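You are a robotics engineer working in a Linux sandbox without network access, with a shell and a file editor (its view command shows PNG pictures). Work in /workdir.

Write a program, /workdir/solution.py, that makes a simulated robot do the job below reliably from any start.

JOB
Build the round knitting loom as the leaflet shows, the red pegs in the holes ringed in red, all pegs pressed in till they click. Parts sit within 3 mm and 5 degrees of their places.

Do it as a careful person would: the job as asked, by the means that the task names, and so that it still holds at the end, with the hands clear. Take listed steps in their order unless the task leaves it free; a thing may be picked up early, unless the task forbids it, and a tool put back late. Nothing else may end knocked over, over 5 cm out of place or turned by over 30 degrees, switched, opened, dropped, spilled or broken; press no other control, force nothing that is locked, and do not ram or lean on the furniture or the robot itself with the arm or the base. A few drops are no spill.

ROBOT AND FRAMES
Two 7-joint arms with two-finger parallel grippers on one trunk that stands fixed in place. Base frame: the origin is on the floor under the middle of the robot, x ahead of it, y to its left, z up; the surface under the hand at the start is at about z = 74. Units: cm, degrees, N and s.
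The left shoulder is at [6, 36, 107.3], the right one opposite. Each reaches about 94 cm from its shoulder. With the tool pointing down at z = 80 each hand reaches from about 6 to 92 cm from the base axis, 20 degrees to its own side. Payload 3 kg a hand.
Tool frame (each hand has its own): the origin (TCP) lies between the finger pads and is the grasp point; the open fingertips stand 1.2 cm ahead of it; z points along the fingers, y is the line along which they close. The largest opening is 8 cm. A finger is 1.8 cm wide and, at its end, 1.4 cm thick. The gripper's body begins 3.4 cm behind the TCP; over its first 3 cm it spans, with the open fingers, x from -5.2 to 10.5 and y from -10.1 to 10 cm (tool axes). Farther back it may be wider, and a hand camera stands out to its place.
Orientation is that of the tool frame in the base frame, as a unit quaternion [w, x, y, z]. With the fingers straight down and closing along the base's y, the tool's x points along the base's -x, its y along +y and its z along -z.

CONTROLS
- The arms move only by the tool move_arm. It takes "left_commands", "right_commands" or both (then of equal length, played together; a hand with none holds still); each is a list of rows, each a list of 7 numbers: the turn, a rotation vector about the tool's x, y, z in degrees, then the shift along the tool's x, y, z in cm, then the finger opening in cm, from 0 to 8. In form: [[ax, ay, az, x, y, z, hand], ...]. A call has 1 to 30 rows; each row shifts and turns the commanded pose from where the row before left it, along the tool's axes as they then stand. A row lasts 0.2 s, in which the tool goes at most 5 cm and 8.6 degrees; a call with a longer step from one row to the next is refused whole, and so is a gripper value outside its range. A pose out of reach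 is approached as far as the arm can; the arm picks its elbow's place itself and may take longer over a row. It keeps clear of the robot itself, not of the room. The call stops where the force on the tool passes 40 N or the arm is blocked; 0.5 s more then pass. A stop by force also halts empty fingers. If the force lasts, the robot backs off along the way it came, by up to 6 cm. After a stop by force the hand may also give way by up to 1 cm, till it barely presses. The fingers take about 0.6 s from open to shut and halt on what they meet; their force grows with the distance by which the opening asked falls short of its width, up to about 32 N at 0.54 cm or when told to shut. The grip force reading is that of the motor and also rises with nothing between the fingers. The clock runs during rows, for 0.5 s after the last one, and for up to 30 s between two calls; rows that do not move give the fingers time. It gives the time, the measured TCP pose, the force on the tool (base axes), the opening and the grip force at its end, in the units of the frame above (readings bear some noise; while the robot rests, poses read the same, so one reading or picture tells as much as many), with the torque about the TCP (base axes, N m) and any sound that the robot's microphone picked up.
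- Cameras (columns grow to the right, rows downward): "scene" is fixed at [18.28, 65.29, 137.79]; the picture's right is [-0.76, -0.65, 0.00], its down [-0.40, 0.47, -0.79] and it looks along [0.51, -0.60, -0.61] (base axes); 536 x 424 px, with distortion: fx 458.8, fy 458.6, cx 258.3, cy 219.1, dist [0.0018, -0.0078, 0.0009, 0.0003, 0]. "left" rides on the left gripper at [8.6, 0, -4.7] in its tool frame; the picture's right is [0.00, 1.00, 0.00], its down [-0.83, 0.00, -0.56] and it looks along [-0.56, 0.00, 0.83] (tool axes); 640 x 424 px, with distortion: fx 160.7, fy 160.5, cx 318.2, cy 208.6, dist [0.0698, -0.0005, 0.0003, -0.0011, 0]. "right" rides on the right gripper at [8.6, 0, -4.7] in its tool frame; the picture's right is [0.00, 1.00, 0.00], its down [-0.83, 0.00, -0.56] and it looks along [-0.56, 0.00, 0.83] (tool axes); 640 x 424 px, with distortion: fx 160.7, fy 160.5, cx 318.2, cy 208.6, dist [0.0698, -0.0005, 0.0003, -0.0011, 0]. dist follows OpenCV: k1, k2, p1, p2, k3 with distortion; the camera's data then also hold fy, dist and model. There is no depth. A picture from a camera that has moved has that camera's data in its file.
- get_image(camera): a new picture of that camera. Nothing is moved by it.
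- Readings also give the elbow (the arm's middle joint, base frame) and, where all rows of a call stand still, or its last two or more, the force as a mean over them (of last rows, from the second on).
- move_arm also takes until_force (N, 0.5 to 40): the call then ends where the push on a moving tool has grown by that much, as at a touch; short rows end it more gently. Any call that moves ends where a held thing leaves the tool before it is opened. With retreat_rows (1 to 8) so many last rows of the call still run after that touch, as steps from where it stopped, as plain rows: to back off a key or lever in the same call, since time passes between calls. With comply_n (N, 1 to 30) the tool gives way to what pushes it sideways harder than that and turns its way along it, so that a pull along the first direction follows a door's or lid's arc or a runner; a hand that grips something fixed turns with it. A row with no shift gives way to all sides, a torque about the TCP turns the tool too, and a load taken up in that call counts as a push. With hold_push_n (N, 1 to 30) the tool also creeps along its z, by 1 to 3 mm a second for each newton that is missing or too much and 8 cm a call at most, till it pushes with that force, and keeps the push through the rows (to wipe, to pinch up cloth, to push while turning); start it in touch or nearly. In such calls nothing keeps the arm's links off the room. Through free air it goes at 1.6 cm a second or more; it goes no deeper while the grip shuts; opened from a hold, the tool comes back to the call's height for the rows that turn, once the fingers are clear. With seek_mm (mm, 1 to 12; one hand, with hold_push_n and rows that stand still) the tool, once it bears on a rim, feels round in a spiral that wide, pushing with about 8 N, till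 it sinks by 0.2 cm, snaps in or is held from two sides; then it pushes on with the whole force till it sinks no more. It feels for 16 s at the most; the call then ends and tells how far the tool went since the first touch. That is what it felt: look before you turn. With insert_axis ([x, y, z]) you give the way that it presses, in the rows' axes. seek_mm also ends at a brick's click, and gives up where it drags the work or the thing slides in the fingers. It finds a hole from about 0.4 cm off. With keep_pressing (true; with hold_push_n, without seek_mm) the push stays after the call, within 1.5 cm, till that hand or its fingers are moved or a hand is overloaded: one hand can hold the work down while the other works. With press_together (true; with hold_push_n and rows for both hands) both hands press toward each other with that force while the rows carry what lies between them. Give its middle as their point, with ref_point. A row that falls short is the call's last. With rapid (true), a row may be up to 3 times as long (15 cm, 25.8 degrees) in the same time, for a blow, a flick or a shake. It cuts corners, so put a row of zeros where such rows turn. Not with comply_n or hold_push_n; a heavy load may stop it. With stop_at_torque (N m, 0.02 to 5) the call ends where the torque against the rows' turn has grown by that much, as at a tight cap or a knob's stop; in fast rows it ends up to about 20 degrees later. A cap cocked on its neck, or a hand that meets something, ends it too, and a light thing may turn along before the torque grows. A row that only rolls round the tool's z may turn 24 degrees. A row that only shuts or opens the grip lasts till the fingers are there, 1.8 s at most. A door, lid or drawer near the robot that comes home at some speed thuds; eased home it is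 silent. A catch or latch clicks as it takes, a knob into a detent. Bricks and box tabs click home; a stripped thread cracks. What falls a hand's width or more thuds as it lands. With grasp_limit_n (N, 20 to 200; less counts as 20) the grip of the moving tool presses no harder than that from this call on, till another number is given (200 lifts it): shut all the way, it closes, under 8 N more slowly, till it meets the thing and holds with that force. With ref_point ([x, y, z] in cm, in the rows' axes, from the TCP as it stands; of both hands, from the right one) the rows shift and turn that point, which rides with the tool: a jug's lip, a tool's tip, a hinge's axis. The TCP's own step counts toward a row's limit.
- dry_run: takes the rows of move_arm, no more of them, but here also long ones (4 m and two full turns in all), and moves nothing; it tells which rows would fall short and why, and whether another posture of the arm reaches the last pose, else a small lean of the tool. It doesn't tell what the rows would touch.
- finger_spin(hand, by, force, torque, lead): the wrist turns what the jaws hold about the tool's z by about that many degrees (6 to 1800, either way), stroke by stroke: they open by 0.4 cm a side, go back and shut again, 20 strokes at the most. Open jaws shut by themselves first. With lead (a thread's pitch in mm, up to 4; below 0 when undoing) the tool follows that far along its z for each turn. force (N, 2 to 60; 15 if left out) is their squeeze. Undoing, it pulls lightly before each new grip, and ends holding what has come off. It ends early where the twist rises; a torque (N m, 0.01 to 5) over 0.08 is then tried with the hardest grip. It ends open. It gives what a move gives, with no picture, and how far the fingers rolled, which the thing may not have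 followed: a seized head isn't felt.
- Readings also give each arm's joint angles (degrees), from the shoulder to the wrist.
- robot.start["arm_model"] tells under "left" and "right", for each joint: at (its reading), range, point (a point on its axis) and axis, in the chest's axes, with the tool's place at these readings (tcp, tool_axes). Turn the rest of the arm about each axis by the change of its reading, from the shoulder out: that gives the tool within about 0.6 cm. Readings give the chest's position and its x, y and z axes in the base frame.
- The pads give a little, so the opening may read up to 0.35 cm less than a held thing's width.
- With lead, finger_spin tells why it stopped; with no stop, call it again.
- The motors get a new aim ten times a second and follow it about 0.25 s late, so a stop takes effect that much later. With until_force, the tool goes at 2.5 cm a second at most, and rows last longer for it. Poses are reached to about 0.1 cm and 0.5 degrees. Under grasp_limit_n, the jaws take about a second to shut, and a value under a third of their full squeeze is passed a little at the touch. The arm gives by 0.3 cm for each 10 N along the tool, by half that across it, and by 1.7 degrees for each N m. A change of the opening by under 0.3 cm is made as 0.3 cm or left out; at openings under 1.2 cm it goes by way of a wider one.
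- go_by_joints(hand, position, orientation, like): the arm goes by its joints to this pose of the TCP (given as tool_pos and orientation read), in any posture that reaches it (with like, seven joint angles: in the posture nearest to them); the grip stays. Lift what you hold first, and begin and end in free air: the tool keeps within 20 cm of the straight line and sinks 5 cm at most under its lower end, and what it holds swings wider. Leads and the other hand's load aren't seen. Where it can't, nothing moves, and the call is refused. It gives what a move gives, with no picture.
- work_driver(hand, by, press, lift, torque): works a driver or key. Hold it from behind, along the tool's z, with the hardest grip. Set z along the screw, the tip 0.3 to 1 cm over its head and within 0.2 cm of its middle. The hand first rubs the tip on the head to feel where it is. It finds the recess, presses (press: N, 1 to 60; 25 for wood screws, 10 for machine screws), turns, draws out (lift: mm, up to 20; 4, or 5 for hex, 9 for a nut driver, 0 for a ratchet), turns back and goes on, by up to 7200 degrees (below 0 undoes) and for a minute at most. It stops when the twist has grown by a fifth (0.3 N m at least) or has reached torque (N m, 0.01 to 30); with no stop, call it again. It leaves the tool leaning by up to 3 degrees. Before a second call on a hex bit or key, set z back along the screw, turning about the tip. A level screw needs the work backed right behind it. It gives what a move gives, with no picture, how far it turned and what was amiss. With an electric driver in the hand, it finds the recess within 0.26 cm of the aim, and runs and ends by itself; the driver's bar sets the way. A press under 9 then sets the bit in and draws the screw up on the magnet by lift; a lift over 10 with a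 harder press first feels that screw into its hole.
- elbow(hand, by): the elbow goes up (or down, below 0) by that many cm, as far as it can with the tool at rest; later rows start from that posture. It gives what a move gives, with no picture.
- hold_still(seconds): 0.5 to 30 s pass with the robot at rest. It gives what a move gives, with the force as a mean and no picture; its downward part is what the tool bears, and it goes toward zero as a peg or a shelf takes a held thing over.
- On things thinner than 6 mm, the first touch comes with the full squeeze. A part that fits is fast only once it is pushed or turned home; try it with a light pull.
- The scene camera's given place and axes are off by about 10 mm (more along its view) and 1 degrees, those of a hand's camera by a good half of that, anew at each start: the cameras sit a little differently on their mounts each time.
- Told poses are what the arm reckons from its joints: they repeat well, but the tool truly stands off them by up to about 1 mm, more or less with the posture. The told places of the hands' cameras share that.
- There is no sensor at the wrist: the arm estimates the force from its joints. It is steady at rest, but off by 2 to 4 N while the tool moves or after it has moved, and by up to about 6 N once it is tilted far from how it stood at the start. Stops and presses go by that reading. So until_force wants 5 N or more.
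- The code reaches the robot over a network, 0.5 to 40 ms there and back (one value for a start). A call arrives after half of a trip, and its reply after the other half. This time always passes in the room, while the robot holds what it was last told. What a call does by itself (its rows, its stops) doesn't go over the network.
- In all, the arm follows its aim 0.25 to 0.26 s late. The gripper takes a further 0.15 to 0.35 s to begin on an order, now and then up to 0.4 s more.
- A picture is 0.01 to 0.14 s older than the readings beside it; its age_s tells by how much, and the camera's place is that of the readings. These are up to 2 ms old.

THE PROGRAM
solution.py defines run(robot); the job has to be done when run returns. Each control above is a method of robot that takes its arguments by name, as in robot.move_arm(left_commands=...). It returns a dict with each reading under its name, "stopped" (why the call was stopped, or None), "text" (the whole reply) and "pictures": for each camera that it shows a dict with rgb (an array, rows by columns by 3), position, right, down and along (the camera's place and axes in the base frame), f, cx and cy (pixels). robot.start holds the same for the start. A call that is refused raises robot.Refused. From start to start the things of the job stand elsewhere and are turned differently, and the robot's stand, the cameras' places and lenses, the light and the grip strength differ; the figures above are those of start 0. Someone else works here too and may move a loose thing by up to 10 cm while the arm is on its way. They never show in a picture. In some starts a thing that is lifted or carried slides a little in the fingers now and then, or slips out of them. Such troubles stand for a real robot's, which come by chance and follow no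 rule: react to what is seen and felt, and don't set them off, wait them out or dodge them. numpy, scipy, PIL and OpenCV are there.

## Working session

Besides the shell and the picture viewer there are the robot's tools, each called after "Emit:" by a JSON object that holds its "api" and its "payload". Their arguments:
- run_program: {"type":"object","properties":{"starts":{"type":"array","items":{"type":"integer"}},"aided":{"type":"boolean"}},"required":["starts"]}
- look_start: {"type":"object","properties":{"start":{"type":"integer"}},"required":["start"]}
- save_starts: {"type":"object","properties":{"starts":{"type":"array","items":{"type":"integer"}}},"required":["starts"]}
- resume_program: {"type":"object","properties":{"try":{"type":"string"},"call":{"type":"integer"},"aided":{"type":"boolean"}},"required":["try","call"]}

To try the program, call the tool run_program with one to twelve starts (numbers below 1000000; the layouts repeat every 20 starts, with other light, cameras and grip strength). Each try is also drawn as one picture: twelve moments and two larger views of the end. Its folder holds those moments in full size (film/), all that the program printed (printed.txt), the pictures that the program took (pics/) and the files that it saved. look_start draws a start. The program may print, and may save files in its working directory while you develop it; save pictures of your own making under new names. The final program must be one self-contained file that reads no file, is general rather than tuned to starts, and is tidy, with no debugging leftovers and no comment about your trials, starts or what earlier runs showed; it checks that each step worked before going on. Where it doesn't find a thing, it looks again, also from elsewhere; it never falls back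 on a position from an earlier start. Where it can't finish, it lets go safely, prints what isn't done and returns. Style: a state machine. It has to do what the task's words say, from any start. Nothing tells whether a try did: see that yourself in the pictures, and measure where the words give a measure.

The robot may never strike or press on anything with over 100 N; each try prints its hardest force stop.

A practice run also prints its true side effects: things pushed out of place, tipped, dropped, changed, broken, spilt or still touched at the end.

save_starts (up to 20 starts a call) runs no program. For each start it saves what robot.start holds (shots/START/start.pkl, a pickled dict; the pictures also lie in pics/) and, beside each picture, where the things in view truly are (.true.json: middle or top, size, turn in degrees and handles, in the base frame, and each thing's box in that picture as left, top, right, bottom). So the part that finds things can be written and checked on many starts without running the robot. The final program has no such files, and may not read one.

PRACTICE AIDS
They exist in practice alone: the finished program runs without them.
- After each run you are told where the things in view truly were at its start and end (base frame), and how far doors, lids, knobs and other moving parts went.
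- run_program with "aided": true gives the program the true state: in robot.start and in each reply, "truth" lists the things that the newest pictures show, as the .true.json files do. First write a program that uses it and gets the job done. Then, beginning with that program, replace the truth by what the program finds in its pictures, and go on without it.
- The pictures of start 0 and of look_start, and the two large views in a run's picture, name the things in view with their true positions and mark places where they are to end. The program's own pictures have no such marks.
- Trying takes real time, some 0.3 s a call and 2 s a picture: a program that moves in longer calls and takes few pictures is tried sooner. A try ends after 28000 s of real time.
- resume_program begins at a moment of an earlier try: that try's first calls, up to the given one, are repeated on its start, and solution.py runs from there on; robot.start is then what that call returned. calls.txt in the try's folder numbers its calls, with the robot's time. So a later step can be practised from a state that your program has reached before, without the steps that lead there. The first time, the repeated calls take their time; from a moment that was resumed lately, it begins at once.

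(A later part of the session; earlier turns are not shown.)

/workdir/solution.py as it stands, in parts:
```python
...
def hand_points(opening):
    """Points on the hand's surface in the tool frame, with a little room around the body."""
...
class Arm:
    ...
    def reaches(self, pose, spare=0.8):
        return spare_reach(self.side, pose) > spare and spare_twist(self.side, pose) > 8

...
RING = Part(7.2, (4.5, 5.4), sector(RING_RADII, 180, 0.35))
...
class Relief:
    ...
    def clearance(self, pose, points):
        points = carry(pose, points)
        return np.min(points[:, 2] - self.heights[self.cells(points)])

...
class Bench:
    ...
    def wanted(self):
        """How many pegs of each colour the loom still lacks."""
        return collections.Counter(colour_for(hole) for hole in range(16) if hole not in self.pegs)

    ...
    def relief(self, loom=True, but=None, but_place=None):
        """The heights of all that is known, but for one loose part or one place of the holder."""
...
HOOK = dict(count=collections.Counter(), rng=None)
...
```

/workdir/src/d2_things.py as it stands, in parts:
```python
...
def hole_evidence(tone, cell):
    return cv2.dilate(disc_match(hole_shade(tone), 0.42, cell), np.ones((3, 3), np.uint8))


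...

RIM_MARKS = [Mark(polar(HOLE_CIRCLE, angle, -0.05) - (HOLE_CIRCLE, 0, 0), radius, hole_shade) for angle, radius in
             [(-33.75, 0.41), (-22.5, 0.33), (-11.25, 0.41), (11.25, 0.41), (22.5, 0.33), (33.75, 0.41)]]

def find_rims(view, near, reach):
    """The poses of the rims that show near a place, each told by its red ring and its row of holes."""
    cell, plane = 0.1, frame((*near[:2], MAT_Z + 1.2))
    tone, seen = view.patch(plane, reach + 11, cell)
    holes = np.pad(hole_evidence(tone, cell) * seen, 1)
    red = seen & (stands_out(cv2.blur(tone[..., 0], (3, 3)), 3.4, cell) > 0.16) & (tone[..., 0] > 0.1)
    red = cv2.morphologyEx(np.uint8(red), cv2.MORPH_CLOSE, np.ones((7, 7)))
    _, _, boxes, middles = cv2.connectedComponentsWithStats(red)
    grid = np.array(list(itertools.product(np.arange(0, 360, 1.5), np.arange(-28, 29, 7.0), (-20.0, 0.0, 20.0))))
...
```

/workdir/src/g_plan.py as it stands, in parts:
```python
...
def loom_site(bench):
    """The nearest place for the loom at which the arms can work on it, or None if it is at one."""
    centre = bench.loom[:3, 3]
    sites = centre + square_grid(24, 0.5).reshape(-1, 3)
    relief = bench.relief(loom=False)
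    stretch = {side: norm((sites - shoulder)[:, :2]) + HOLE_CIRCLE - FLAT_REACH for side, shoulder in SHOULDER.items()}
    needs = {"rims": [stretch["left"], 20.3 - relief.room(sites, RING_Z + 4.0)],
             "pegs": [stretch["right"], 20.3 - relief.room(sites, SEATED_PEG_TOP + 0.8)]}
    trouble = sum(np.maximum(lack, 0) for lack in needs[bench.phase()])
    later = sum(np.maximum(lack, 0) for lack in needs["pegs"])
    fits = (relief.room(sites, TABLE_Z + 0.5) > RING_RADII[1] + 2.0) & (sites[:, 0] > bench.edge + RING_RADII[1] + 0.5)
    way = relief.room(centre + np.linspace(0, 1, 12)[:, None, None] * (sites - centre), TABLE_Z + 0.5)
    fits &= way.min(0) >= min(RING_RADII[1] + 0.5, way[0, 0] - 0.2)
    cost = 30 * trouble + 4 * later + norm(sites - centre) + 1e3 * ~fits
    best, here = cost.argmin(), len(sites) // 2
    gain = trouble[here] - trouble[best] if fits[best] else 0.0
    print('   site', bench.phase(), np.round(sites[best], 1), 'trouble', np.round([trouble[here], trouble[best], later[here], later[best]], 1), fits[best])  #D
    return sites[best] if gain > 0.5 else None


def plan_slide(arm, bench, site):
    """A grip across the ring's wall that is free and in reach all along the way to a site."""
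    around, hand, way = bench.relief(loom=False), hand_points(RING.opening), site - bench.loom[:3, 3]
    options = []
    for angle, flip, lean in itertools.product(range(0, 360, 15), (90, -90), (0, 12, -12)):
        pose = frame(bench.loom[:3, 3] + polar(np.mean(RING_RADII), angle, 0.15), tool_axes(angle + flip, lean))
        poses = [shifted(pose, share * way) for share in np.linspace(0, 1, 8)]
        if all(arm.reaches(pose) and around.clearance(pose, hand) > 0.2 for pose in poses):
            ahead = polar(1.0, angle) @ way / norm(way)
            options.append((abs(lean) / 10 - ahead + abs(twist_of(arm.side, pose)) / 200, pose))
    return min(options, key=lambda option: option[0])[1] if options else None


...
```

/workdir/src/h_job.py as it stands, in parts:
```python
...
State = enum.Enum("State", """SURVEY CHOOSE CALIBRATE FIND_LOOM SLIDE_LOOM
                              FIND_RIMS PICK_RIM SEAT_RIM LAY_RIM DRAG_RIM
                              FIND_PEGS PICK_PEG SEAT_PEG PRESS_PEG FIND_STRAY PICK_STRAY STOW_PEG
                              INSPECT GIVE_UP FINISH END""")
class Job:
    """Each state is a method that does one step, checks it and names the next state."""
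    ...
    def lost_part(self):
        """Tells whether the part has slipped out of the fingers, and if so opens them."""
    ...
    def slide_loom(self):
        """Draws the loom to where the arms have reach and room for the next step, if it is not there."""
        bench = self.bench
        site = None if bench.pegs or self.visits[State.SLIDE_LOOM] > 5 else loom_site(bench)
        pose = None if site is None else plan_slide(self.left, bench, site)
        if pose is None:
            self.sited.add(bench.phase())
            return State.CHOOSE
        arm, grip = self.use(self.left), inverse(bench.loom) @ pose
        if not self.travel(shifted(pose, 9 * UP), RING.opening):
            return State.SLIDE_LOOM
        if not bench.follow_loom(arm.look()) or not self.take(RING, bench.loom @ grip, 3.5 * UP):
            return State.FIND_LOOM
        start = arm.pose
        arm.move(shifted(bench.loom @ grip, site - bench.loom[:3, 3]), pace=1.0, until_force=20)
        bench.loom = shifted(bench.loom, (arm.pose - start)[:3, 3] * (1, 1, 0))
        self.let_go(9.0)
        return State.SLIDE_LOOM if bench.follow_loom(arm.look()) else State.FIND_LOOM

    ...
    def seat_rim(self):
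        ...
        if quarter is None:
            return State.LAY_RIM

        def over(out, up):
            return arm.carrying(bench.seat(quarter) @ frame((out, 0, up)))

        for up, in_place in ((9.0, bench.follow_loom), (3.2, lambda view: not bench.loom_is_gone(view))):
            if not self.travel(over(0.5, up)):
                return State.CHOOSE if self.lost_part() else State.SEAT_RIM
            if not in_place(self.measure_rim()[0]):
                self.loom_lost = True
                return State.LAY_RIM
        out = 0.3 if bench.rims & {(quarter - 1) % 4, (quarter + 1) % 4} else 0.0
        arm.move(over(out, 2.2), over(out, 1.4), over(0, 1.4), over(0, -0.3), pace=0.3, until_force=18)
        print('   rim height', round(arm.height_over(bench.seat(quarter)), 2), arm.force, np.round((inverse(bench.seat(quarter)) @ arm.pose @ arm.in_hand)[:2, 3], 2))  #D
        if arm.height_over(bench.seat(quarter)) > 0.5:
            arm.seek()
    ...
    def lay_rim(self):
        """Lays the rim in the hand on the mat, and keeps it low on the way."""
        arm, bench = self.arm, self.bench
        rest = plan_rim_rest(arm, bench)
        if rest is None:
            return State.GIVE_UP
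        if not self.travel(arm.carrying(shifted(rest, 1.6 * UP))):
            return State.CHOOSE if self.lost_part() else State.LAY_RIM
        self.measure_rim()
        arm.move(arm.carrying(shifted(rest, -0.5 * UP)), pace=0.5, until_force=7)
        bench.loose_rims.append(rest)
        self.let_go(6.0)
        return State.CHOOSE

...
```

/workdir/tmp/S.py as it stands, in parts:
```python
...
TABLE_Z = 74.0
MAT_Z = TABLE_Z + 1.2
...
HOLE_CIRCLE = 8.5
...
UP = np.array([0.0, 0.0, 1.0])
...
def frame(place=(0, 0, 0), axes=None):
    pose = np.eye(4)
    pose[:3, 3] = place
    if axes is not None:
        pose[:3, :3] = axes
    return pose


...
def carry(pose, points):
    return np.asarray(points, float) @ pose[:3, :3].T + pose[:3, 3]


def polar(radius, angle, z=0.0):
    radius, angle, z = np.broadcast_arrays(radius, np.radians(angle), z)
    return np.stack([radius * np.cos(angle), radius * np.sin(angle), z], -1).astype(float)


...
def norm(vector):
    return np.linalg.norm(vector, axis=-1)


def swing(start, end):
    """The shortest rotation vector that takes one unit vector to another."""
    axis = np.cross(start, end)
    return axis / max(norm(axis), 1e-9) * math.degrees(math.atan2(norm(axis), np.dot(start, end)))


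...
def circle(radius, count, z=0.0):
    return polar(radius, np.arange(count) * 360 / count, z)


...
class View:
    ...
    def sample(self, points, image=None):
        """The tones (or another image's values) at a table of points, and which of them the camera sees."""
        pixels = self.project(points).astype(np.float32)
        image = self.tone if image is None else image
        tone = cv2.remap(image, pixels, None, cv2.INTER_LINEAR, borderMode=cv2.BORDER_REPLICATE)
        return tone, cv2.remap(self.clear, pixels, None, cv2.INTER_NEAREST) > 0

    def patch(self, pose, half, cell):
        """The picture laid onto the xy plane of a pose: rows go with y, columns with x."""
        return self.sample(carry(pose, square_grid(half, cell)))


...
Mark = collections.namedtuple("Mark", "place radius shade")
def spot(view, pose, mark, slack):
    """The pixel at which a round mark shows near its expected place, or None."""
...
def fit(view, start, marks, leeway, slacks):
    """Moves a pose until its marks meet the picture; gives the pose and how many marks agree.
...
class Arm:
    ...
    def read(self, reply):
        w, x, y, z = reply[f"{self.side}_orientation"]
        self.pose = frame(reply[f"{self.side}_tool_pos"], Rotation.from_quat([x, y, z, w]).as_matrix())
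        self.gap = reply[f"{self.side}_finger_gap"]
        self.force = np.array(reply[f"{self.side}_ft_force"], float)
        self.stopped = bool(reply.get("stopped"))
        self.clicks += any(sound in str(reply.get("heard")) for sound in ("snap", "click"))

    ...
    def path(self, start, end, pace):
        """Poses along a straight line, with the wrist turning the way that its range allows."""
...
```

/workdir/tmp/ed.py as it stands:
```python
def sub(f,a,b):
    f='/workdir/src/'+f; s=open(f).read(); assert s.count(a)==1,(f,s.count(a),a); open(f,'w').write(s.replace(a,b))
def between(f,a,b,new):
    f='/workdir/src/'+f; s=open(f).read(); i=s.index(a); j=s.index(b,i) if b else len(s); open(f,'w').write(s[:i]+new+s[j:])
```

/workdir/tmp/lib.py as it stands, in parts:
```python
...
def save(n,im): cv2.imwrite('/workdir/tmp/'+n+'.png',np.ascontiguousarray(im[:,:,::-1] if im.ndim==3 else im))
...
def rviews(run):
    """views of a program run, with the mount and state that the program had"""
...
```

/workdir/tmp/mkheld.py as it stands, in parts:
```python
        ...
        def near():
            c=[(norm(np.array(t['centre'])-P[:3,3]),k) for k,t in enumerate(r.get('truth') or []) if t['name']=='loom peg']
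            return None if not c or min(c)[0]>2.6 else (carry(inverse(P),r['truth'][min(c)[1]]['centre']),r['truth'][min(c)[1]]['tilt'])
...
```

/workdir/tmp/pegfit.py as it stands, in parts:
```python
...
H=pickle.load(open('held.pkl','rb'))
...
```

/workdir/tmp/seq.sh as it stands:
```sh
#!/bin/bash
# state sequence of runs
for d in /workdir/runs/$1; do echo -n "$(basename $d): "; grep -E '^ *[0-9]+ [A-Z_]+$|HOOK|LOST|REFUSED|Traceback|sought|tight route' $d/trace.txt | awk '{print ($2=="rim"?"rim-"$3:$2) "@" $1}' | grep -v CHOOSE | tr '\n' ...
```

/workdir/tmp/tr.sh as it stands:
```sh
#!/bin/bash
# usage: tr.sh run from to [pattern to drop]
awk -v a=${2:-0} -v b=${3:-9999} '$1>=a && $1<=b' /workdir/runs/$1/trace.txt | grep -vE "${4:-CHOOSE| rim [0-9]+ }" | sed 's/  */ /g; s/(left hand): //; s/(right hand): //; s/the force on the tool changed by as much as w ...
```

```bash
cd /workdir && for r in 019_start147 019_start162; do grep -n -B9 -A1 ' LOST' runs/$r/trace.txt | grep -vE 'CHOOSE|follow' | sed 's/^[0-9]*[-:]//; s/  */ /g' | cut -c1-140 | awk '/HOOK/{skip=1} {print}' | tail -26; echo; done; tmp/tr.sh 019_start152 28 40;  tmp/tr.sh 019_start153 60 85 'CHOOSE| rim [0-9]+ |follow|held rim' | grep -B4 -A2 FIND_RIMS; tmp/tr.sh 019_start156 40 62 | grep -B4 FIND_RIMS
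```

```text
 46 PICK_RIM
 46 plan rim 0.3
 48 rim at 6 [69.84 34.26 76.8 ] [0. 0. 1.] -4 grip 0.0 [-0. 0. -0.1] [ 0. -0. 0.]
 51 gripped 3.89 [ 0.1 -2.9 2.3] [0.11 0.02 0.02]
 52 held rim 6 [0.01, -0.02, 0.0, -0.34, -1.55, -0.09]
 53 SEAT_RIM
 55 HOOK dropped rim 7 / 10 [69.5 17. 84.7]
 55 travel missed [69.4 12.1 86.2] [69.5 17. 84.7]
 56 LOST
-
 78 rim seated 6 [-0. -0. 0.] 0.06
 78 PICK_RIM
 78 plan rim 4.7
 80 rim at 6 [68.51 16.55 76.31] [0.09 0.45 0.89] 85 grip 4.4 [-1.5 4.7 0. ] [-7. -4. 0.]
 83 gripped 3.85 [-0.4 -0.2 1. ] [ 0.03 -0.02 -0.04]
 83 LAY_RIM
 84 stopped left row 9 (left hand): the held thing left the tool; the commanded p [64.86 20.85 81.25] [-1. -2.3 0.4] 0.81
 84 travel missed [66.4 27.7 78.4] [64.9 20.8 81.2]
 85 LOST

 62 rim seated 5 [-0.01 -0.01 -0.09] 0.11
 62 PICK_RIM
 62 plan rim 0.2
 64 rim at 6 [69.96 26.52 76.8 ] [0. 0. 1.] 1 grip 0.0 [-0. 0. -0.1] [ 0. -0. 0.]
 67 gripped 3.89 [ 0. -2.1 1.1] [-0. -0. -0.09]
 68 held rim 6 [0.02, -0.03, 0.06, -0.74, -1.84, 0.63]
 69 stopped left row 4 (left hand): the held thing left the tool; the commanded p [69.91 26.46 79.6 ] [ 2. -2.6 0. ] 2.75
 69 SEAT_RIM
 69 LOST
-
 75 PICK_RIM
 75 plan rim 0.2
 77 rim at 6 [69.98 26.48 76.8 ] [0. 0. 1.] 1 grip 0.0 [-0. 0. -0.1] [ 0. -0. 0.]
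 80 gripped 3.88 [-0.7 -1.6 2.5] [-0.01 0.01 0.04]
 81 held rim 6 [0.01, 0.01, -0.05, -0.46, -2.04, 0.18]
 82 SEAT_RIM
 84 HOOK dropped rim 5 / 14 [66.5 12.7 82.3]
 84 travel missed [60.8 -9.4 86.2] [66.5 12.7 82.3]
 85 LOST

 30 PICK_RIM
 30 plan rim 0.1
 32 rim at 6 [55.43 35.65 76.8 ] [0. 0. 1.] -6 grip 0.0 [-0. 0. -0.1] [ 0. -0. 0.]
 34 stopped left row 6 the force on the tool changed by as much as w [55.45 35.69 78. ] [-1.5 -0.6 1. ] 5.3
 35 FIND_RIMS
 39 PICK_RIM
 39 plan rim 1.1
 52 PICK_RIM
 52 plan rim 0.4
 54 rim at 6 [67.42 49.88 76.8 ] [0. 0. 1.] 14 grip 0.0 [-0. 0. -0.1] [ 0. -0. 0.]
 57 gripped 0.0 [-0.1 1. -0.4] [ 0.05 -0.01 0.01]
 59 FIND_RIMS
```

```bash
cd /workdir && python - <<'E'
import sys; sys.path.insert(0,'tmp')
from ed import *
sub('h_job.py','return State.CHOOSE if self.lost_part() else State.SEAT_RIM','return State.FIND_RIMS if self.lost_part() else State.SEAT_RIM')
sub('h_job.py','return State.CHOOSE if self.lost_part() else State.LAY_RIM','return State.FIND_RIMS if self.lost_part() else State.LAY_RIM')
E
python - <<'E'
import glob,re,numpy as np,collections
M=[];F=[];H=[];P=[];L=[];S=collections.defaultdict(list)
for f in sorted(glob.glob('/workdir/runs/01[3-9]*/trace.txt')):
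    ls=open(f).read().splitlines()
    for i,l in enumerate(ls):
        w=l.split()
        if len(w)<2: continue
        if w[1]=='grain':
            g=sorted(map(float,re.findall(r'-?\d+\.\d*',l))); M.append((round(g[-1]-g[-2],2),g[-1],'calib' in ls[i-1],f[14:26]))
        if w[1]=='follow' and int(w[4])>0: F.append((round(int(w[2])/int(w[4]),2),int(w[4]),f[14:26],w[0]))
        if w[1]=='held' and w[2]=='peg': H.append((float(w[3]),f[14:26],w[0]))
        if w[1]=='pegs': P.append(w[2])
        if w[1] in('slab','holder','leaflet','ring'): S[w[1]].append(float(w[2]))
        if w[1]=='find' : L.append(float(w[3]))
print(sorted(M)[:8]); print([m for m in M if not m[2]])
print('follow',len(F),[x for x in sorted(F) if 0.25<x[0]<0.66 and x[1]>4])
print('held',len(H),sorted(H)[:8])
print(collections.Counter((p.count('r'),p.count('w')) for p in P))
print({k:np.round(sorted(v)[:5],2).tolist() for k,v in S.items()},sorted(L))
E
```

```text
[(0.19, 0.39, True, '019_start150'), (0.21, 0.32, True, '019_start153'), (0.21, 0.4, True, '016_start110'), (0.22, 0.32, True, '016_start104'), (0.23, 0.39, True, '014_start83/'), (0.24, 0.33, True, '015_start87/'), (0.24, 0.36, True, '016_start103'), (0.24, 0.36, True, '016_start108')]
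[(0.34, 0.49, False, '017_start115')]
follow 2127 [(0.4, 5, '019_start147', '102'), (0.43, 7, '019_start154', '59'), (0.46, 13, '013_start72/', '240'), (0.47, 19, '013_start72/', '306'), (0.5, 6, '015_start84/', '81'), (0.5, 6, '015_start87/', '42'), (0.5, 6, '016_start101', '41'), (0.5, 6, '017_start119', '32'), (0.5, 8, '016_start109', '57'), (0.57, 7, '015_start87/', '58'), (0.57, 7, '016_start100', '48'), (0.57, 7, '017_start119', '80'), (0.57, 7, '019_start152', '114'), (0.57, 7, '019_start162', '120'), (0.58, 19, '013_start72/', '310'), (0.6, 5, '014_start83/', '117'), (0.6, 5, '015_start87/', '784'), (0.6, 5, '016_start105', '32'), (0.6, 5, '017_start115', '65'), (0.6, 5, '019_start156', '122'), (0.6, 5, '019_start158', '125'), (0.6, 10, '014_start81/', '85'), (0.62, 8, '013_start66/', '57'), (0.62, 8, '013_start66/', '89'), (0.64, 11, '013_start72/', '39'), (0.65, 17, '013_start65/', '316')]
held 545 [(0.31, '015_start86/', '269'), (0.33, '016_start102', '250'), (0.34, '013_start66/', '217'), (0.35, '016_start102', '278'), (0.35, '017_start129', '222'), (0.37, '017_start115', '210'), (0.37, '017_start115', '238'), (0.38, '015_start86/', '240')]
Counter({(4, 12): 35, (0, 6): 4, (0, 5): 3, (1, 11): 2, (1, 12): 2, (0, 2): 2, (3, 12): 1, (2, 12): 1, (0, 11): 1, (0, 12): 1, (0, 3): 1, (0, 8): 1, (0, 0): 1})
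{'slab': [0.59, 0.6, 0.61, 0.63, 0.64], 'holder': [0.5, 0.58, 0.6, 0.63, 0.64], 'ring': [0.43, 0.46, 0.46, 0.47, 0.47], 'leaflet': [0.77, 0.79, 0.82, 0.82, 0.83]} [0.91, 0.95, 0.97, 0.98, 1.0, 1.1, 1.11]
```

```bash
cd /workdir && python - <<'E'
import sys; sys.path.insert(0,'tmp')
from ed import *
sub('g_plan.py','return sites[best] if gain > 0.5 else None','return sites[best] if gain > (2.5 if bench.pegs else 0.5) else None')
sub('g_plan.py','''    around, hand, way = bench.relief(loom=False), hand_points(RING.opening), site - bench.loom[:3, 3]
''','''    relief, around = bench.relief(), bench.relief(loom=False)
    hand, way = hand_points(RING.opening), site - bench.loom[:3, 3]
''')
sub('g_plan.py','''        if all(arm.reaches(pose) and around.clearance(pose, hand) > 0.2 for pose in poses):
''','''        free = relief.clearance(pose, hand) > 0.2 and all(around.clearance(pose, hand) > 0.2 for pose in poses)
        if free and all(arm.reaches(pose) for pose in poses):
''')
sub('h_job.py','site = None if bench.pegs or self.visits[State.SLIDE_LOOM] > 5 else loom_site(bench)','site = loom_site(bench) if bench.wanted() and self.visits[State.SLIDE_LOOM] < 6 else None')
E
cat > dev/hook2.py <<'E'


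# ---- practice hook: moves the loom away in the middle of the peg phase
_site, _choose, H2 = loom_site, Job.choose, dict(k=None, due=False, done=False)
def loom_site(bench):
    if H2['due']:
        H2['due'] = False
        print('   HOOK shove at', len(bench.pegs))
        return bench.loom[:3, 3] + (6.0, 7.0, 0)
    return _site(bench)
def _shoving_choose(job):
    if H2['k'] is None:
        H2['k'] = 2 + int(job.robot.start['pictures']['scene']['rgb'].astype(int).sum()) % 10
    if len(job.bench.pegs) == H2['k'] and not H2['done'] and not job.arm.part:
        H2['done'] = H2['due'] = True
        job.sited.clear()
    return _choose(job)
Job.choose = _shoving_choose
E
cat src/*.py dev/rec.py dev/hook2.py > solution.py; python -m py_compile solution.py
```

```text
(no output)
```

Emit:
{"api": "run_program", "payload": {"starts": [163,167,169,175], "aided": true}}

```text
start 163: the program ran to its end; ended at 592 s after 351 calls; force stops 0; side effects: none; picture: runs/020_start163/film.png
truly, at the start (base frame, cm): loom base ring middle [77.9, 2.4, 75.4], turned -12.0 degrees; quarter rim middle [65.7, 33.4, 76.0], turned -96.0 degrees; quarter rim middle [72.7, 32.7, 76.0], turned -96.0 degrees; quarter rim middle [79.7, 32.0, 76.0], turned -96.0 degrees; quarter rim middle [87.8, 33.7, 76.0], turned -90.0 degrees; loom peg middle [70.3, -15.8, 77.9], turned -89.0 degrees; loom peg middle [75.1, -15.7, 77.9], turned -89.0 degrees; loom peg middle [79.9, -15.6, 77.9], turned -89.0 degrees; loom peg middle [84.7, -15.5, 77.9], turned -89.0 degrees; loom peg middle [84.8, -20.3, 77.9], turned -89.0 degrees; loom peg middle [70.4, -20.6, 77.9], turned -89.0 degrees; loom peg middle [75.2, -20.5, 77.9], turned -89.0 degrees; loom peg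 middle [80.0, -20.4, 77.9], turned -89.0 degrees; loom peg middle [80.1, -25.2, 77.9], turned -89.0 degrees; loom peg middle [84.9, -25.1, 77.9], turned -89.0 degrees; loom peg middle [70.5, -25.4, 77.9], turned -89.0 degrees
truly, at the end (base frame, cm): loom base ring middle [63.9, 3.0, 75.4], turned -10.0 degrees; quarter rim middle [71.3, 1.7, 76.5], turned -100.0 degrees; quarter rim middle [65.2, 10.4, 76.5], turned -10.0 degrees; quarter rim middle [62.5, -4.4, 76.5], turned 170.0 degrees; quarter rim middle [56.4, 4.3, 76.5], turned 80.0 degrees; loom peg middle [70.0, -2.9, 78.2], turned -78.0 degrees; loom peg middle [60.4, 10.8, 78.2], turned -41.0 degrees; loom peg middle [56.1, -0.4, 78.1], turned -129.0 degrees; loom peg middle [67.3, -4.8, 78.1], turned 111.0 degrees; loom peg middle [58.0, -3.1, 78.1], turned -69.0 degrees; loom peg middle [71.6, 6.4, 78.1], turned -68.0 degrees; loom peg middle [63.7, 11.5, 78.2], turned -28.0 degrees; loom peg middle [55.4, 2.8, 78.2], turned -28.0 degrees; loom peg middle [57.7, 8.9, 78.1], turned -59.0 degrees; loom peg middle [64.1, -5.5, 78.1], turned -78.0 degrees; loom peg middle [72.4, 3.2, 78.2], turned -78.0 degrees
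 351 Done: the loom is built.

start 167: the program ran to its end; ended at 555 s after 337 calls; force stops 0; side effects: none; picture: runs/020_start167/film.png
truly, at the start (base frame, cm): loom base ring middle [75.5, 6.6, 75.4], turned -116.0 degrees; quarter rim middle [62.0, 34.8, 76.0], turned -94.0 degrees; quarter rim middle [69.0, 34.4, 76.0], turned -94.0 degrees; quarter rim middle [75.9, 33.9, 76.0], turned -94.0 degrees; quarter rim middle [92.1, 37.2, 75.4], turned 37.0 degrees; loom peg middle [70.1, -16.6, 77.9], turned -96.0 degrees; loom peg middle [74.9, -17.1, 77.9], turned -96.0 degrees; loom peg middle [79.6, -17.5, 77.9], turned -96.0 degrees; loom peg middle [84.4, -18.0, 77.9], turned -96.0 degrees; loom peg middle [83.9, -22.8, 77.9], turned -96.0 degrees; loom peg middle [69.6, -21.4, 77.9], turned -96.0 degrees; loom peg middle [74.4, -21.8, 77.9], turned -96.0 degrees; loom peg middle [79.2, -22.3, 77.9], turned -96.0 degrees; loom peg middle [78.7, -27.1, 77.9], turned -96.0 degrees; loom peg middle [83.5, -27.6, 77.9], turned -96.0 degrees; loom peg middle [69.1, -26.1, 77.9], turned -96.0 degrees
truly, at the end (base frame, cm): loom base ring middle [63.9, 4.1, 75.4], turned -116.0 degrees; quarter rim middle [70.7, 0.8, 76.5], turned -116.0 degrees; quarter rim middle [67.2, 10.9, 76.5], turned -26.0 degrees; quarter rim middle [60.6, -2.7, 76.5], turned 154.0 degrees; quarter rim middle [57.2, 7.4, 76.5], turned 64.0 degrees; loom peg middle [71.3, 8.4, 78.2], turned -76.0 degrees; loom peg middle [55.5, 3.0, 78.2], turned -135.0 degrees; loom peg middle [65.0, -4.3, 78.1], turned 53.0 degrees; loom peg middle [72.4, 5.2, 78.2], turned -176.0 degrees; loom peg middle [68.2, -3.2, 78.1], turned -76.0 degrees; loom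 peg middle [62.8, 12.5, 78.2], turned -26.0 degrees; loom peg middle [55.7, 6.3, 78.2], turned -36.0 degrees; loom peg middle [61.7, -4.1, 78.2], turned -45.0 degrees; loom peg middle [56.6, -0.2, 78.1], turned -66.0 degrees; loom peg middle [72.1, 1.9, 78.2], turned -45.0 degrees; loom peg middle [66.1, 12.3, 78.2], turned -46.0 degrees
 337 Done: the loom is built.

start 169: the program ran to its end; ended at 591 s after 370 calls; force stops 0; side effects: none; picture: runs/020_start169/film.png
truly, at the start (base frame, cm): loom base ring middle [76.4, 11.0, 75.4], turned -86.0 degrees; quarter rim middle [62.8, 33.2, 76.0], turned -94.0 degrees; quarter rim middle [72.4, 40.0, 76.0], turned -94.0 degrees; quarter rim middle [79.4, 39.4, 76.0], turned -94.0 degrees; quarter rim middle [90.0, 42.2, 76.0], turned 84.0 degrees; loom peg middle [68.6, -13.8, 77.9], turned -83.0 degrees; loom peg middle [73.4, -13.2, 77.9], turned -83.0 degrees; loom peg middle [78.2, -12.6, 77.9], turned -83.0 degrees; loom peg middle [82.9, -12.0, 77.9], turned -83.0 degrees; loom peg middle [83.5, -16.8, 77.9], turned -83.0 degrees; loom peg middle [69.2, -18.6, 77.9], turned -83.0 degrees; loom peg middle [74.0, -18.0, 77.9], turned -83.0 degrees; loom peg middle [78.8, -17.4, 77.9], turned -83.0 degrees; loom peg middle [79.4, -22.2, 77.9], turned -83.0 degrees; loom peg middle [84.1, -21.6, 77.9], turned -83.0 degrees; loom peg middle [69.8, -23.4, 77.9], turned -83.0 degrees
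truly, at the end (base frame, cm): loom base ring middle [65.4, 1.4, 75.4], turned -87.0 degrees; quarter rim middle [72.9, 1.8, 76.5], turned -87.0 degrees; quarter rim middle [65.8, -6.1, 76.5], turned -177.0 degrees; quarter rim middle [65.0, 9.0, 76.5], turned 3.0 degrees; quarter rim middle [57.9, 1.0, 76.5], turned 93.0 degrees; loom peg middle [69.8, 8.7, 78.2], turned -63.0 degrees; loom peg middle [58.6, -3.6, 78.2], turned -43.0 degrees; loom peg middle [70.5, -5.4, 78.2], turned -82.0 degrees; loom peg middle [72.2, 6.5, 78.2], turned -143.0 degrees; loom peg middle [72.7, -3.0, 78.1], turned -73.0 degrees; loom peg middle [60.3, 8.2, 78.2], turned -42.0 degrees; loom peg middle [57.2, -0.6, 78.2], turned -102.0 degrees; loom peg middle [67.5, -6.8, 78.2], turned -173.0 degrees; loom peg middle [61.0, -5.9, 78.2], turned -63.0 degrees; loom peg middle [73.7, 3.5, 78.2], turned -44.0 degrees; loom peg middle [63.3, 9.7, 78.2], turned -53.0 degrees
 370 Done: the loom is built.

start 175: the program ran to its end; ended at 671 s after 579 calls; force stops 0; side effects: none; picture: runs/020_start175/film.png
truly, at the start (base frame, cm): loom base ring middle [67.5, 4.0, 75.4], turned -87.0 degrees; quarter rim middle [57.7, 34.2, 76.0], turned 85.0 degrees; quarter rim middle [66.9, 36.0, 76.0], turned -86.0 degrees; quarter rim middle [73.9, 36.5, 76.0], turned -86.0 degrees; quarter rim middle [80.8, 37.1, 76.0], turned -86.0 degrees; loom peg middle [65.4, -16.7, 77.9], turned -90.0 degrees; loom peg middle [70.2, -16.6, 77.9], turned -90.0 degrees; loom peg middle [75.0, -16.6, 77.9], turned -90.0 degrees; loom peg middle [79.8, -16.6, 77.9], turned -90.0 degrees; loom peg middle [79.9, -21.4, 77.9], turned -90.0 degrees; loom peg middle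 [65.5, -21.5, 77.9], turned -90.0 degrees; loom peg middle [70.3, -21.4, 77.9], turned -90.0 degrees; loom peg middle [75.1, -21.4, 77.9], turned -90.0 degrees; loom peg middle [75.1, -26.2, 77.9], turned -90.0 degrees; loom peg middle [79.9, -26.2, 77.9], turned -90.0 degrees; loom peg middle [65.5, -26.3, 77.9], turned -90.0 degrees
truly, at the end (base frame, cm): loom base ring middle [68.3, 4.5, 75.4], turned -90.0 degrees; quarter rim middle [68.2, -3.0, 76.5], turned 180.0 degrees; quarter rim middle [68.3, 12.1, 76.5], turned 0.0 degrees; quarter rim middle [75.8, 4.5, 76.5], turned -90.0 degrees; quarter rim middle [71.6, 22.2, 75.4], turned 51.0 degrees; loom peg middle [65.4, -16.7, 77.9], turned -90.0 degrees; loom peg middle [70.2, -16.6, 77.9], turned -90.0 degrees; loom peg middle [75.0, -16.6, 77.9], turned -90.0 degrees; loom peg middle [79.8, -16.6, 77.9], turned -90.0 degrees; loom peg middle [79.9, -21.4, 77.9], turned -90.0 degrees; loom peg middle [65.5, -21.5, 77.9], turned -90.0 degrees; loom peg middle [70.3, -21.4, 77.9], turned -90.0 degrees; loom peg middle [75.1, -21.4, 77.9], turned -90.0 degrees; loom peg middle [75.1, -26.2, 77.9], turned -90.0 degrees; loom peg middle [79.9, -26.2, 77.9], turned -90.0 degrees; loom peg middle [65.5, -26.3, 77.9], turned -90.0 degrees
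 579 Not done: 1 rims are not seated; 16 pegs are not in the loom.
```

```bash
cd /workdir; tmp/seq.sh '020*' | cut -c1-520; for s in 163 167 169; do grep -A12 HOOK runs/020_start$s/trace.txt | grep -E 'HOOK|site|gripped' | cut -c1-120; done; tmp/tr.sh 020_start175 74 112 'CHOOSE' | head -50
```

```text
020_start163: .. R* rim-sought@76 PICK_RIM@80 LAY_RIM@85 R* .. P* SLIDE_LOOM@234 HOOK@234 P* end  351 Done: the loom is built.
020_start167: .. R* PICK_RIM@78 LAY_RIM@83 R* .. P* SLIDE_LOOM@234 HOOK@234 P* end  337 Done: the loom is built.
020_start169: SURVEY@0 CALIBRATE@3 SLIDE_LOOM@9 FIND_LOOM@14 SLIDE_LOOM@16 SLIDE_LOOM@25 CALIBRATE@25 FIND_RIMS@32 R* LOST@46 FIND_RIMS@48 R* PICK_RIM@102 LAY_RIM@107 R* .. P* sought@152 P* SLIDE_LOOM@240 HOOK@240 P* sought@349 P* end  370 Done: the loom is built.
020_start175: .. R* rim-sought@34 FIND_LOOM@38 FIND_RIMS@40 R* LOST@69 FIND_RIMS@71 R* LOST@100 FIND_RIMS@102 FIND_RIMS@148 R* FIND_RIMS@210 FIND_RIMS@256 FIND_RIMS@302 FIND_RIMS@348 FIND_RIMS@394 FIND_RIMS@440 FIND_RIMS@486 FIND_RIMS@532 GIVE_UP@578 FINISH@578  579 Not done: 1 rims are not seated; 16 pegs are not in the loom.
 234    HOOK shove at 8
 239    gripped 1.21 [ 0.3 -0.9  0. ] [ 0.08  0.02 -0.03]
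 234    HOOK shove at 9
 239    gripped 1.22 [-0.5 -0.9 -1.3] [0.04 0.05 0.01]
 240    HOOK shove at 7
 245    gripped 1.24 [-0.8 -1.3  1.2] [-0.06 -0.01 -0.04]
 75 rim 317 [69.2 24.1] 0.9 5
 75 rim 409 [73.9 32. ] 0.94 6
 75 rim 446 [80.9 32.5] 0.96 6
 75 PICK_RIM
 75 plan rim 0.6
 77 rim at 6 [74.82 36.78 76.8 ] [0. 0. 1.] 5 grip 0.0 [-0. 0. -0.1] [ 0. -0. 0.]
 80 gripped 3.88 [-2.3 -0.3 -0.8] [-0. -0.03 -0.02]
 81 held rim 6 [0.01, -0.07, -0.04, -0.4, -2.02, 0.06]
 82 SEAT_RIM
 84 held rim 6 [0.01, 0.06, 0.04, 0.18, -0.01, 0.01]
 84 follow 12 / 13 [68.28 4.67 75.68] 179.6
 86 held rim 6 [0.0, -0.0, -0.0, 0.03, 0.21, -0.07]
 86 follow 7 / 8 [68.33 4.69 75.72] 179.6
 87 rim height 0.03 [-3.4 3.3 6.3] [0.07 0.01]
 91 follow 20 / 20 [68.3 4.66 75.68] 179.7
 91 rim seated 6 [ 0.01 0.03 -0. ] 0.05
 91 PICK_RIM
 91 plan rim 0.9
 93 rim at 6 [81.78 37.3 76.8 ] [0. 0. 1.] 4 grip 0.0 [-0. 0. -0.1] [ 0. -0. 0.]
 96 gripped 3.88 [-0.2 -1.9 -0.2] [ 0.01 -0.01 0.02]
 97 held rim 6 [0.03, -0.09, -0.08, -0.82, -1.04, -0.09]
 98 SEAT_RIM
 99 stopped left row 10 the held thing left the tool; the commanded [69.67 16.07 85.7 ] [-0.7 -2.2 1.6] 0.0
 99 travel missed [68.3 13.6 86.3] [69.7 16.1 85.7]
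 100 LOST
 102 FIND_RIMS
 104 rim 228 [66.9 25.9] 0.44 2
 106 rim 263 [69. 24.2] 0.88 5
 108 rim 446 [63.6 -3.4] 0.95 6
 108 rim 442 [75.9 -0.9] 0.75 4
 108 rim 420 [68.9 24.4] 0.94 6
 110 rim 163 [74.2 10.4] 0.4 2
 110 rim 108 [106.2 17.4] 0.36 3
 112 rim 192 [67.9 21.4] 0.41 2
 112 rim 408 [68.8 24.2] 0.93 6
```

View /workdir/runs/020_start175/film.png

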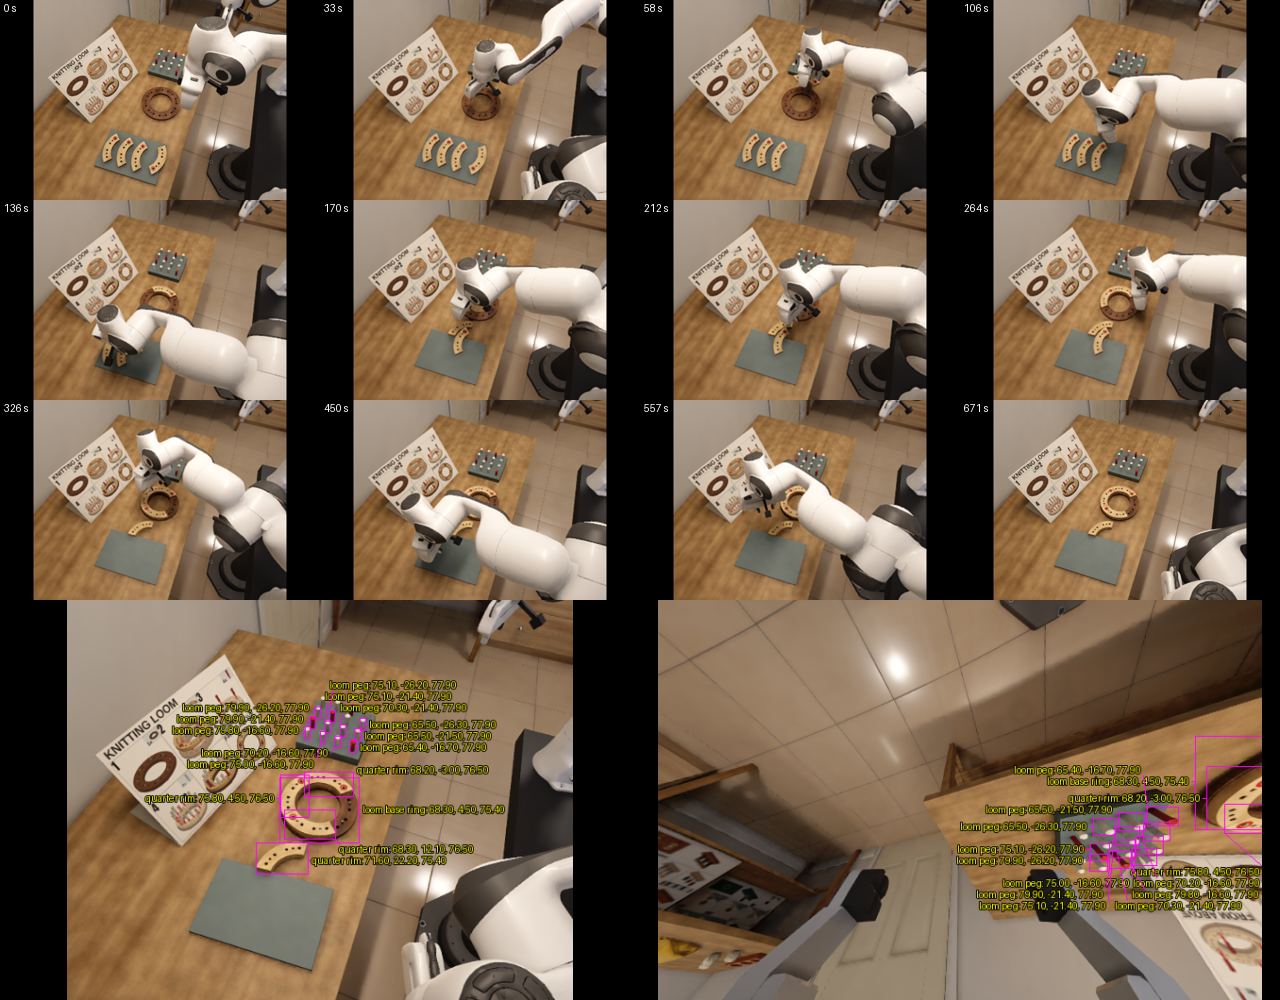

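```bash
cd /workdir
cp -r src src_v2 && python - <<'E'
import sys; sys.path.insert(0,'tmp')
from ed import *
between('d2_things.py','def find_rims(view, near, reach):',None,'''def red_side_up(view, rim):
    """Whether the red ring shows round a rim's first hole."""
    places = carry(rim, RIM_MARKS[0].place + np.array([circle(0.8, 12), circle(1.45, 12)]))
    ring, wood = np.median(view.sample(places)[0][..., 0], axis=1)
    return ring > max(wood + 0.1, 0.1)


def find_rims(view, near, reach):
    """The poses of the rims that show near a place, each told by its row of holes in pale wood.

    The holes look the same from both sides, so a rim that lies upside down is given as if it lay right.
    """
    cell, plane = 0.1, frame((*near[:2], MAT_Z + 1.2))
    tone, seen = view.patch(plane, reach + 11, cell)
    holes = np.pad(hole_evidence(tone, cell) * seen, 1)
    _, _, _, middles = cv2.connectedComponentsWithStats(np.uint8(holes > 0.62))
    grid = np.array(list(itertools.product(np.arange(0, 360, 1.5), np.arange(-28, 29, 7.0), (-20.0, 0.0, 20.0))))
    axes = Rotation.from_euler("ZXY", grid, degrees=True).as_matrix()
    offsets = np.einsum("nij,kj->nki", axes, [mark.place - RIM_MARKS[0].place for mark in RIM_MARKS[1:]])
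    rims = []
    for middle in carry(plane, np.pad(cell * (middles[1:] - len(holes) // 2), ((0, 0), (0, 1)))):
        if norm(middle - near) > reach + 5 or not is_pale_wood(view, middle + circle(1.4, 12)):
            continue
        guesses = []
        for height in np.arange(TABLE_Z + 1.6, MAT_Z + 4.0, 0.6):
            origin = middle + (view.eye - middle) * (height - middle[2]) / (view.eye[2] - middle[2])
            rays = origin + offsets - view.eye
            flat = view.eye[:2] + rays[..., :2] * (middle[2] - view.eye[2]) / rays[..., 2:]
            cells = np.clip(np.round((flat - near[:2]) / cell).astype(int) + len(holes) // 2, 0, len(holes) - 1)
            score = holes[cells[..., 1], cells[..., 0]].mean(1) - 0.003 * norm(grid[:, 1:])
            lowest = height + np.minimum(offsets[..., 2].min(1), 0)
            score[np.abs(lowest - TABLE_Z - 2.6) > 1.1] = -1
            guesses.append((score.max(), frame(origin, axes[score.argmax()]) @ frame(-RIM_MARKS[0].place)))
        score, guess = max(guesses, key=lambda entry: entry[0])
        if score > 0.5:
            rim, agreeing = fit(view, guess, RIM_MARKS, (0.5, 0.5, 0.5, 5, 5, 3), (0.45, 0.3))
            if agreeing >= 5: print('   rim 0', np.round(middle[:2], 1), round(score, 2), agreeing, red_side_up(view, rim))  #D
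            if agreeing >= (5 if red_side_up(view, rim) else 6):
                rims.append(rim)
    return rims


''')
sub('d2_things.py','def red_side_up','''def is_pale_wood(view, points):
    red_green, green_blue, light = np.median(view.sample(points[None])[0][0], axis=0)
    return red_green < 0.05 and green_blue > -0.3 and light > -0.15


def red_side_up''')
E
cat > tmp/t_find.py <<'E'
import sys; sys.path.insert(0,'/workdir/tmp')
from lib import *
import io, contextlib, time, importlib.util
open('/workdir/tmp/S2.py','w').write(''.join(open(f).read() for f in sorted(glob.glob('/workdir/src_v2/*.py'))))
import S2
stat=collections.Counter(); tones=[]; reds=[]; T=[0,0]
for run in sys.argv[1:]:
  for d in sorted(glob.glob('/workdir/runs/'+run)):
    run=os.path.basename(d); V=rviews(run); tr=open(d+'/trace.txt').read().splitlines()
    calls=sorted({int(l.split()[0]) for l in tr if len(l.split())>2 and l.split()[1]=='rim' and l.split()[2].isdigit()})[:14]
    for c in calls:
        v=V[c]; TR=[t for t in v.truth if 'rim' in t['name']]
        ray=v.camera[:3,:3]@(0,-0.14,1); near=v.eye+ray*(MAT_Z-v.eye[2])/ray[2]
        with contextlib.redirect_stdout(io.StringIO()):
            t0=time.time(); A=S2.find_rims(v,near,16); t1=time.time(); B=find_rims(v,near,16); T[0]+=t1-t0; T[1]+=time.time()-t1
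        def idx(r): 
            ds=[norm(carry(r,(-0.96,0,-0.8))-t['centre']) for t in TR]
            return int(np.argmin(ds)) if ds and min(ds)<1.6 else None
        a={idx(r) for r in A}; b={idx(r) for r in B}
        stat['views']+=1; stat['both']+=len((a&b)-{None}); stat['old only']+=len(a-b-{None}); stat['new only']+=len(b-a-{None})
        for r in A:
            if idx(r) is not None: tones.append(np.median(v.sample(carry(r,RIM_MARKS[0].place+circle(1.4,12))[None])[0][0],axis=0))
        for r in B:
            up=red_side_up(v,r); k=idx(r)
            ring,wood=np.median(v.sample(carry(r, RIM_MARKS[0].place + np.array([circle(0.8, 12), circle(1.45, 12)])))[0][...,0],axis=1)
            if k is None: print(run,c,'FALSE',r[:3,3],up, 'loom',round(norm((carry(r,(-8.5,0,0))-v.bench.loom[:3,3])[:2]),1))
            elif up!=(TR[k]['tilt']<90): print(run,c,'SIDE',up,TR[k]['tilt'],ring,wood)
            else: reds.append((up,ring,ring-wood))
print(stat,np.array(T)/stat['views']); print(np.percentile(tones,[0,2,50,98,100],axis=0))
R=np.array(reds); print(np.percentile(R[R[:,0]>0,1:],[0,2,50],axis=0).T, R[R[:,0]==0,1:].T)
E
timeout 550 python tmp/t_find.py '020*' '019*' 2>&1 | tail -40
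```

```text
019_start149 107 FALSE [69.63 13.17 76.92] False loom 0.2
019_start158 55 FALSE [56.05 12.3  75.63] False loom 0.1
Counter({'both': 159, 'views': 81, 'old only': 4, 'new only': 4}) [0.19 0.35]
[[-0.14 -0.17 -0.27]
 [-0.13 -0.15 -0.17]
 [-0.09 -0.09  0.32]
 [-0.   -0.01  0.56]
 [ 0.    0.    0.6 ]]
[[0.32 0.37 0.65]
 [0.35 0.45 0.75]] []
```

```bash
cd /workdir && python - <<'E'
import sys; sys.path.insert(0,'tmp')
from ed import *
sub('d2_things.py','light > -0.15\n','light > -0.3\n')
sub('d2_things.py','''            if agreeing >= (5 if red_side_up(view, rim) else 6):
                rims.append(rim)
''','''            goes_on = any(spot(view, rim, mark, 0.4) is not None for mark in MARKS_PAST_RIM)
            if agreeing >= 5 and (red_side_up(view, rim) or not goes_on):
                rims.append(rim)
''')
between('d2_things.py','RIM_MARKS = [','def is_pale_wood','''def rim_mark(angle, radius):
    return Mark(polar(HOLE_CIRCLE, angle, -0.05) - (HOLE_CIRCLE, 0, 0), radius, hole_shade)


RIM_MARKS = [rim_mark(angle, 0.33 if abs(angle) == 22.5 else 0.41) for angle in (-33.75, -22.5, -11.25, 11.25, 22.5, 33.75)]
MARKS_PAST_RIM = [rim_mark(angle, 0.41) for angle in (-56.25, 56.25)]


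''')
E
cat > tmp/t_ud.py <<'E'
import sys; sys.path.insert(0,'/workdir/tmp')
from lib import *
import io, contextlib
V=rviews('020_start175'); ims=[]
for c in [c for c in sorted(V) if 102<c<148 or 210<c<240]:
    v=V[c]; ray=v.camera[:3,:3]@(0,-0.14,1); near=v.eye+ray*(MAT_Z-v.eye[2])/ray[2]
    with contextlib.redirect_stdout(io.StringIO()): B=find_rims(v,near,16)
    print(c,np.round(near[:2]),[(np.round(r[:3,3],1).tolist(),round(norm(swing(UP,r[:3,2]))),int(red_side_up(v,r))) for r in B if r[1,3]>15 or not red_side_up(v,r)])
    if c in (108,216): print([(t['centre'],t['yaw'],t['tilt']) for t in v.truth if 'rim' in t['name'] and t['centre'][1]>15]); ims.append(v.rgb)
save('a',grid(ims,2))
E
python tmp/t_ud.py;  timeout 500 python tmp/t_find.py '017*' '019_start149' '019_start158' 2>&1 | tail -14
```

```text
104 [64. 36.] [([72.5, 21.3, 75.7], 5, 0), ([69.9, 28.9, 76.9], 1, 1)]
106 [82. 38.] [([69.9, 28.9, 76.7], 1, 1)]
108 [69. 17.] [([72.3, 21.6, 76.2], 6, 0), ([69.9, 28.9, 76.8], 1, 1)]
[([69.0, 28.8, 76.0], -87.0, 0), ([71.6, 22.2, 75.4], 51.0, 172)]
110 [85. 17.] []
112 [77. 30.] [([72.4, 21.4, 75.6], 2, 0), ([69.9, 28.9, 76.7], 1, 1)]
114 [61. 30.] [([69.9, 28.9, 76.8], 2, 1)]
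116 [53. 16.] [([69.8, 28.8, 76.8], 1, 1)]
118 [61.  3.] [([71.8, 20.9, 76.9], 7, 0)]
120 [78.  3.] [([72.4, 21.6, 76.1], 8, 0)]
122 [70. 37.] [([72.5, 21.2, 75.5], 5, 0), ([69.9, 28.9, 76.9], 1, 1)]
124 [85. 37.] []
126 [78. 51.] []
128 [62. 50.] []
130 [53. 37.] []
132 [62. 23.] [([69.8, 28.8, 76.9], 1, 1)]
134 [78. 23.] [([72.4, 21.7, 76.0], 3, 0), ([69.9, 28.9, 76.8], 1, 1)]
136 [68.  5.] [([72.2, 21.3, 76.5], 7, 0)]
138 [84.  5.] []
140 [76. 19.] [([72.4, 21.7, 76.0], 6, 0), ([70.0, 28.9, 76.8], 1, 1)]
142 [60. 19.] []
144 [52.  5.] [([71.0, 20.8, 77.2], 6, 0)]
146 [60. -9.] []
212 [64. 36.] [([72.5, 21.3, 75.7], 6, 0)]
214 [82. 38.] []
216 [69. 16.] [([72.4, 21.7, 76.0], 7, 0)]
[([71.6, 22.2, 75.4], 51.0, 172)]
218 [85. 17.] []
220 [77. 30.] [([72.4, 21.4, 75.6], 2, 0)]
222 [61. 30.] []
224 [53. 17.] []
226 [61.  3.] [([71.8, 20.9, 76.9], 7, 0)]
228 [77.  3.] [([72.3, 21.4, 76.3], 7, 0)]
230 [70. 37.] [([72.5, 21.1, 75.5], 5, 0)]
232 [85. 37.] []
234 [77. 51.] []
236 [61. 50.] []
238 [54. 37.] []
017_start127 89 FALSE [94.27 30.13 77.49] True loom 37.3
017_start127 93 FALSE [94.76 29.49 77.22] True loom 37.7
017_start127 97 FALSE [94.82 30.69 77.13] True loom 37.8
017_start127 97 FALSE [95.38 30.38 76.55] True loom 38.3
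017_start127 111 FALSE [94.91 30.66 77.03] True loom 37.9
Counter({'both': 111, 'views': 58, 'new only': 4, 'old only': 2}) [0.18 0.37]
[[-0.15 -0.17 -0.1 ]
 [-0.14 -0.17 -0.01]
 [-0.09 -0.09  0.37]
 [-0.03 -0.    0.69]
 [-0.01  0.04  0.74]]
[[0.26 0.38 0.69]
 [0.3  0.47 0.8 ]] []
```

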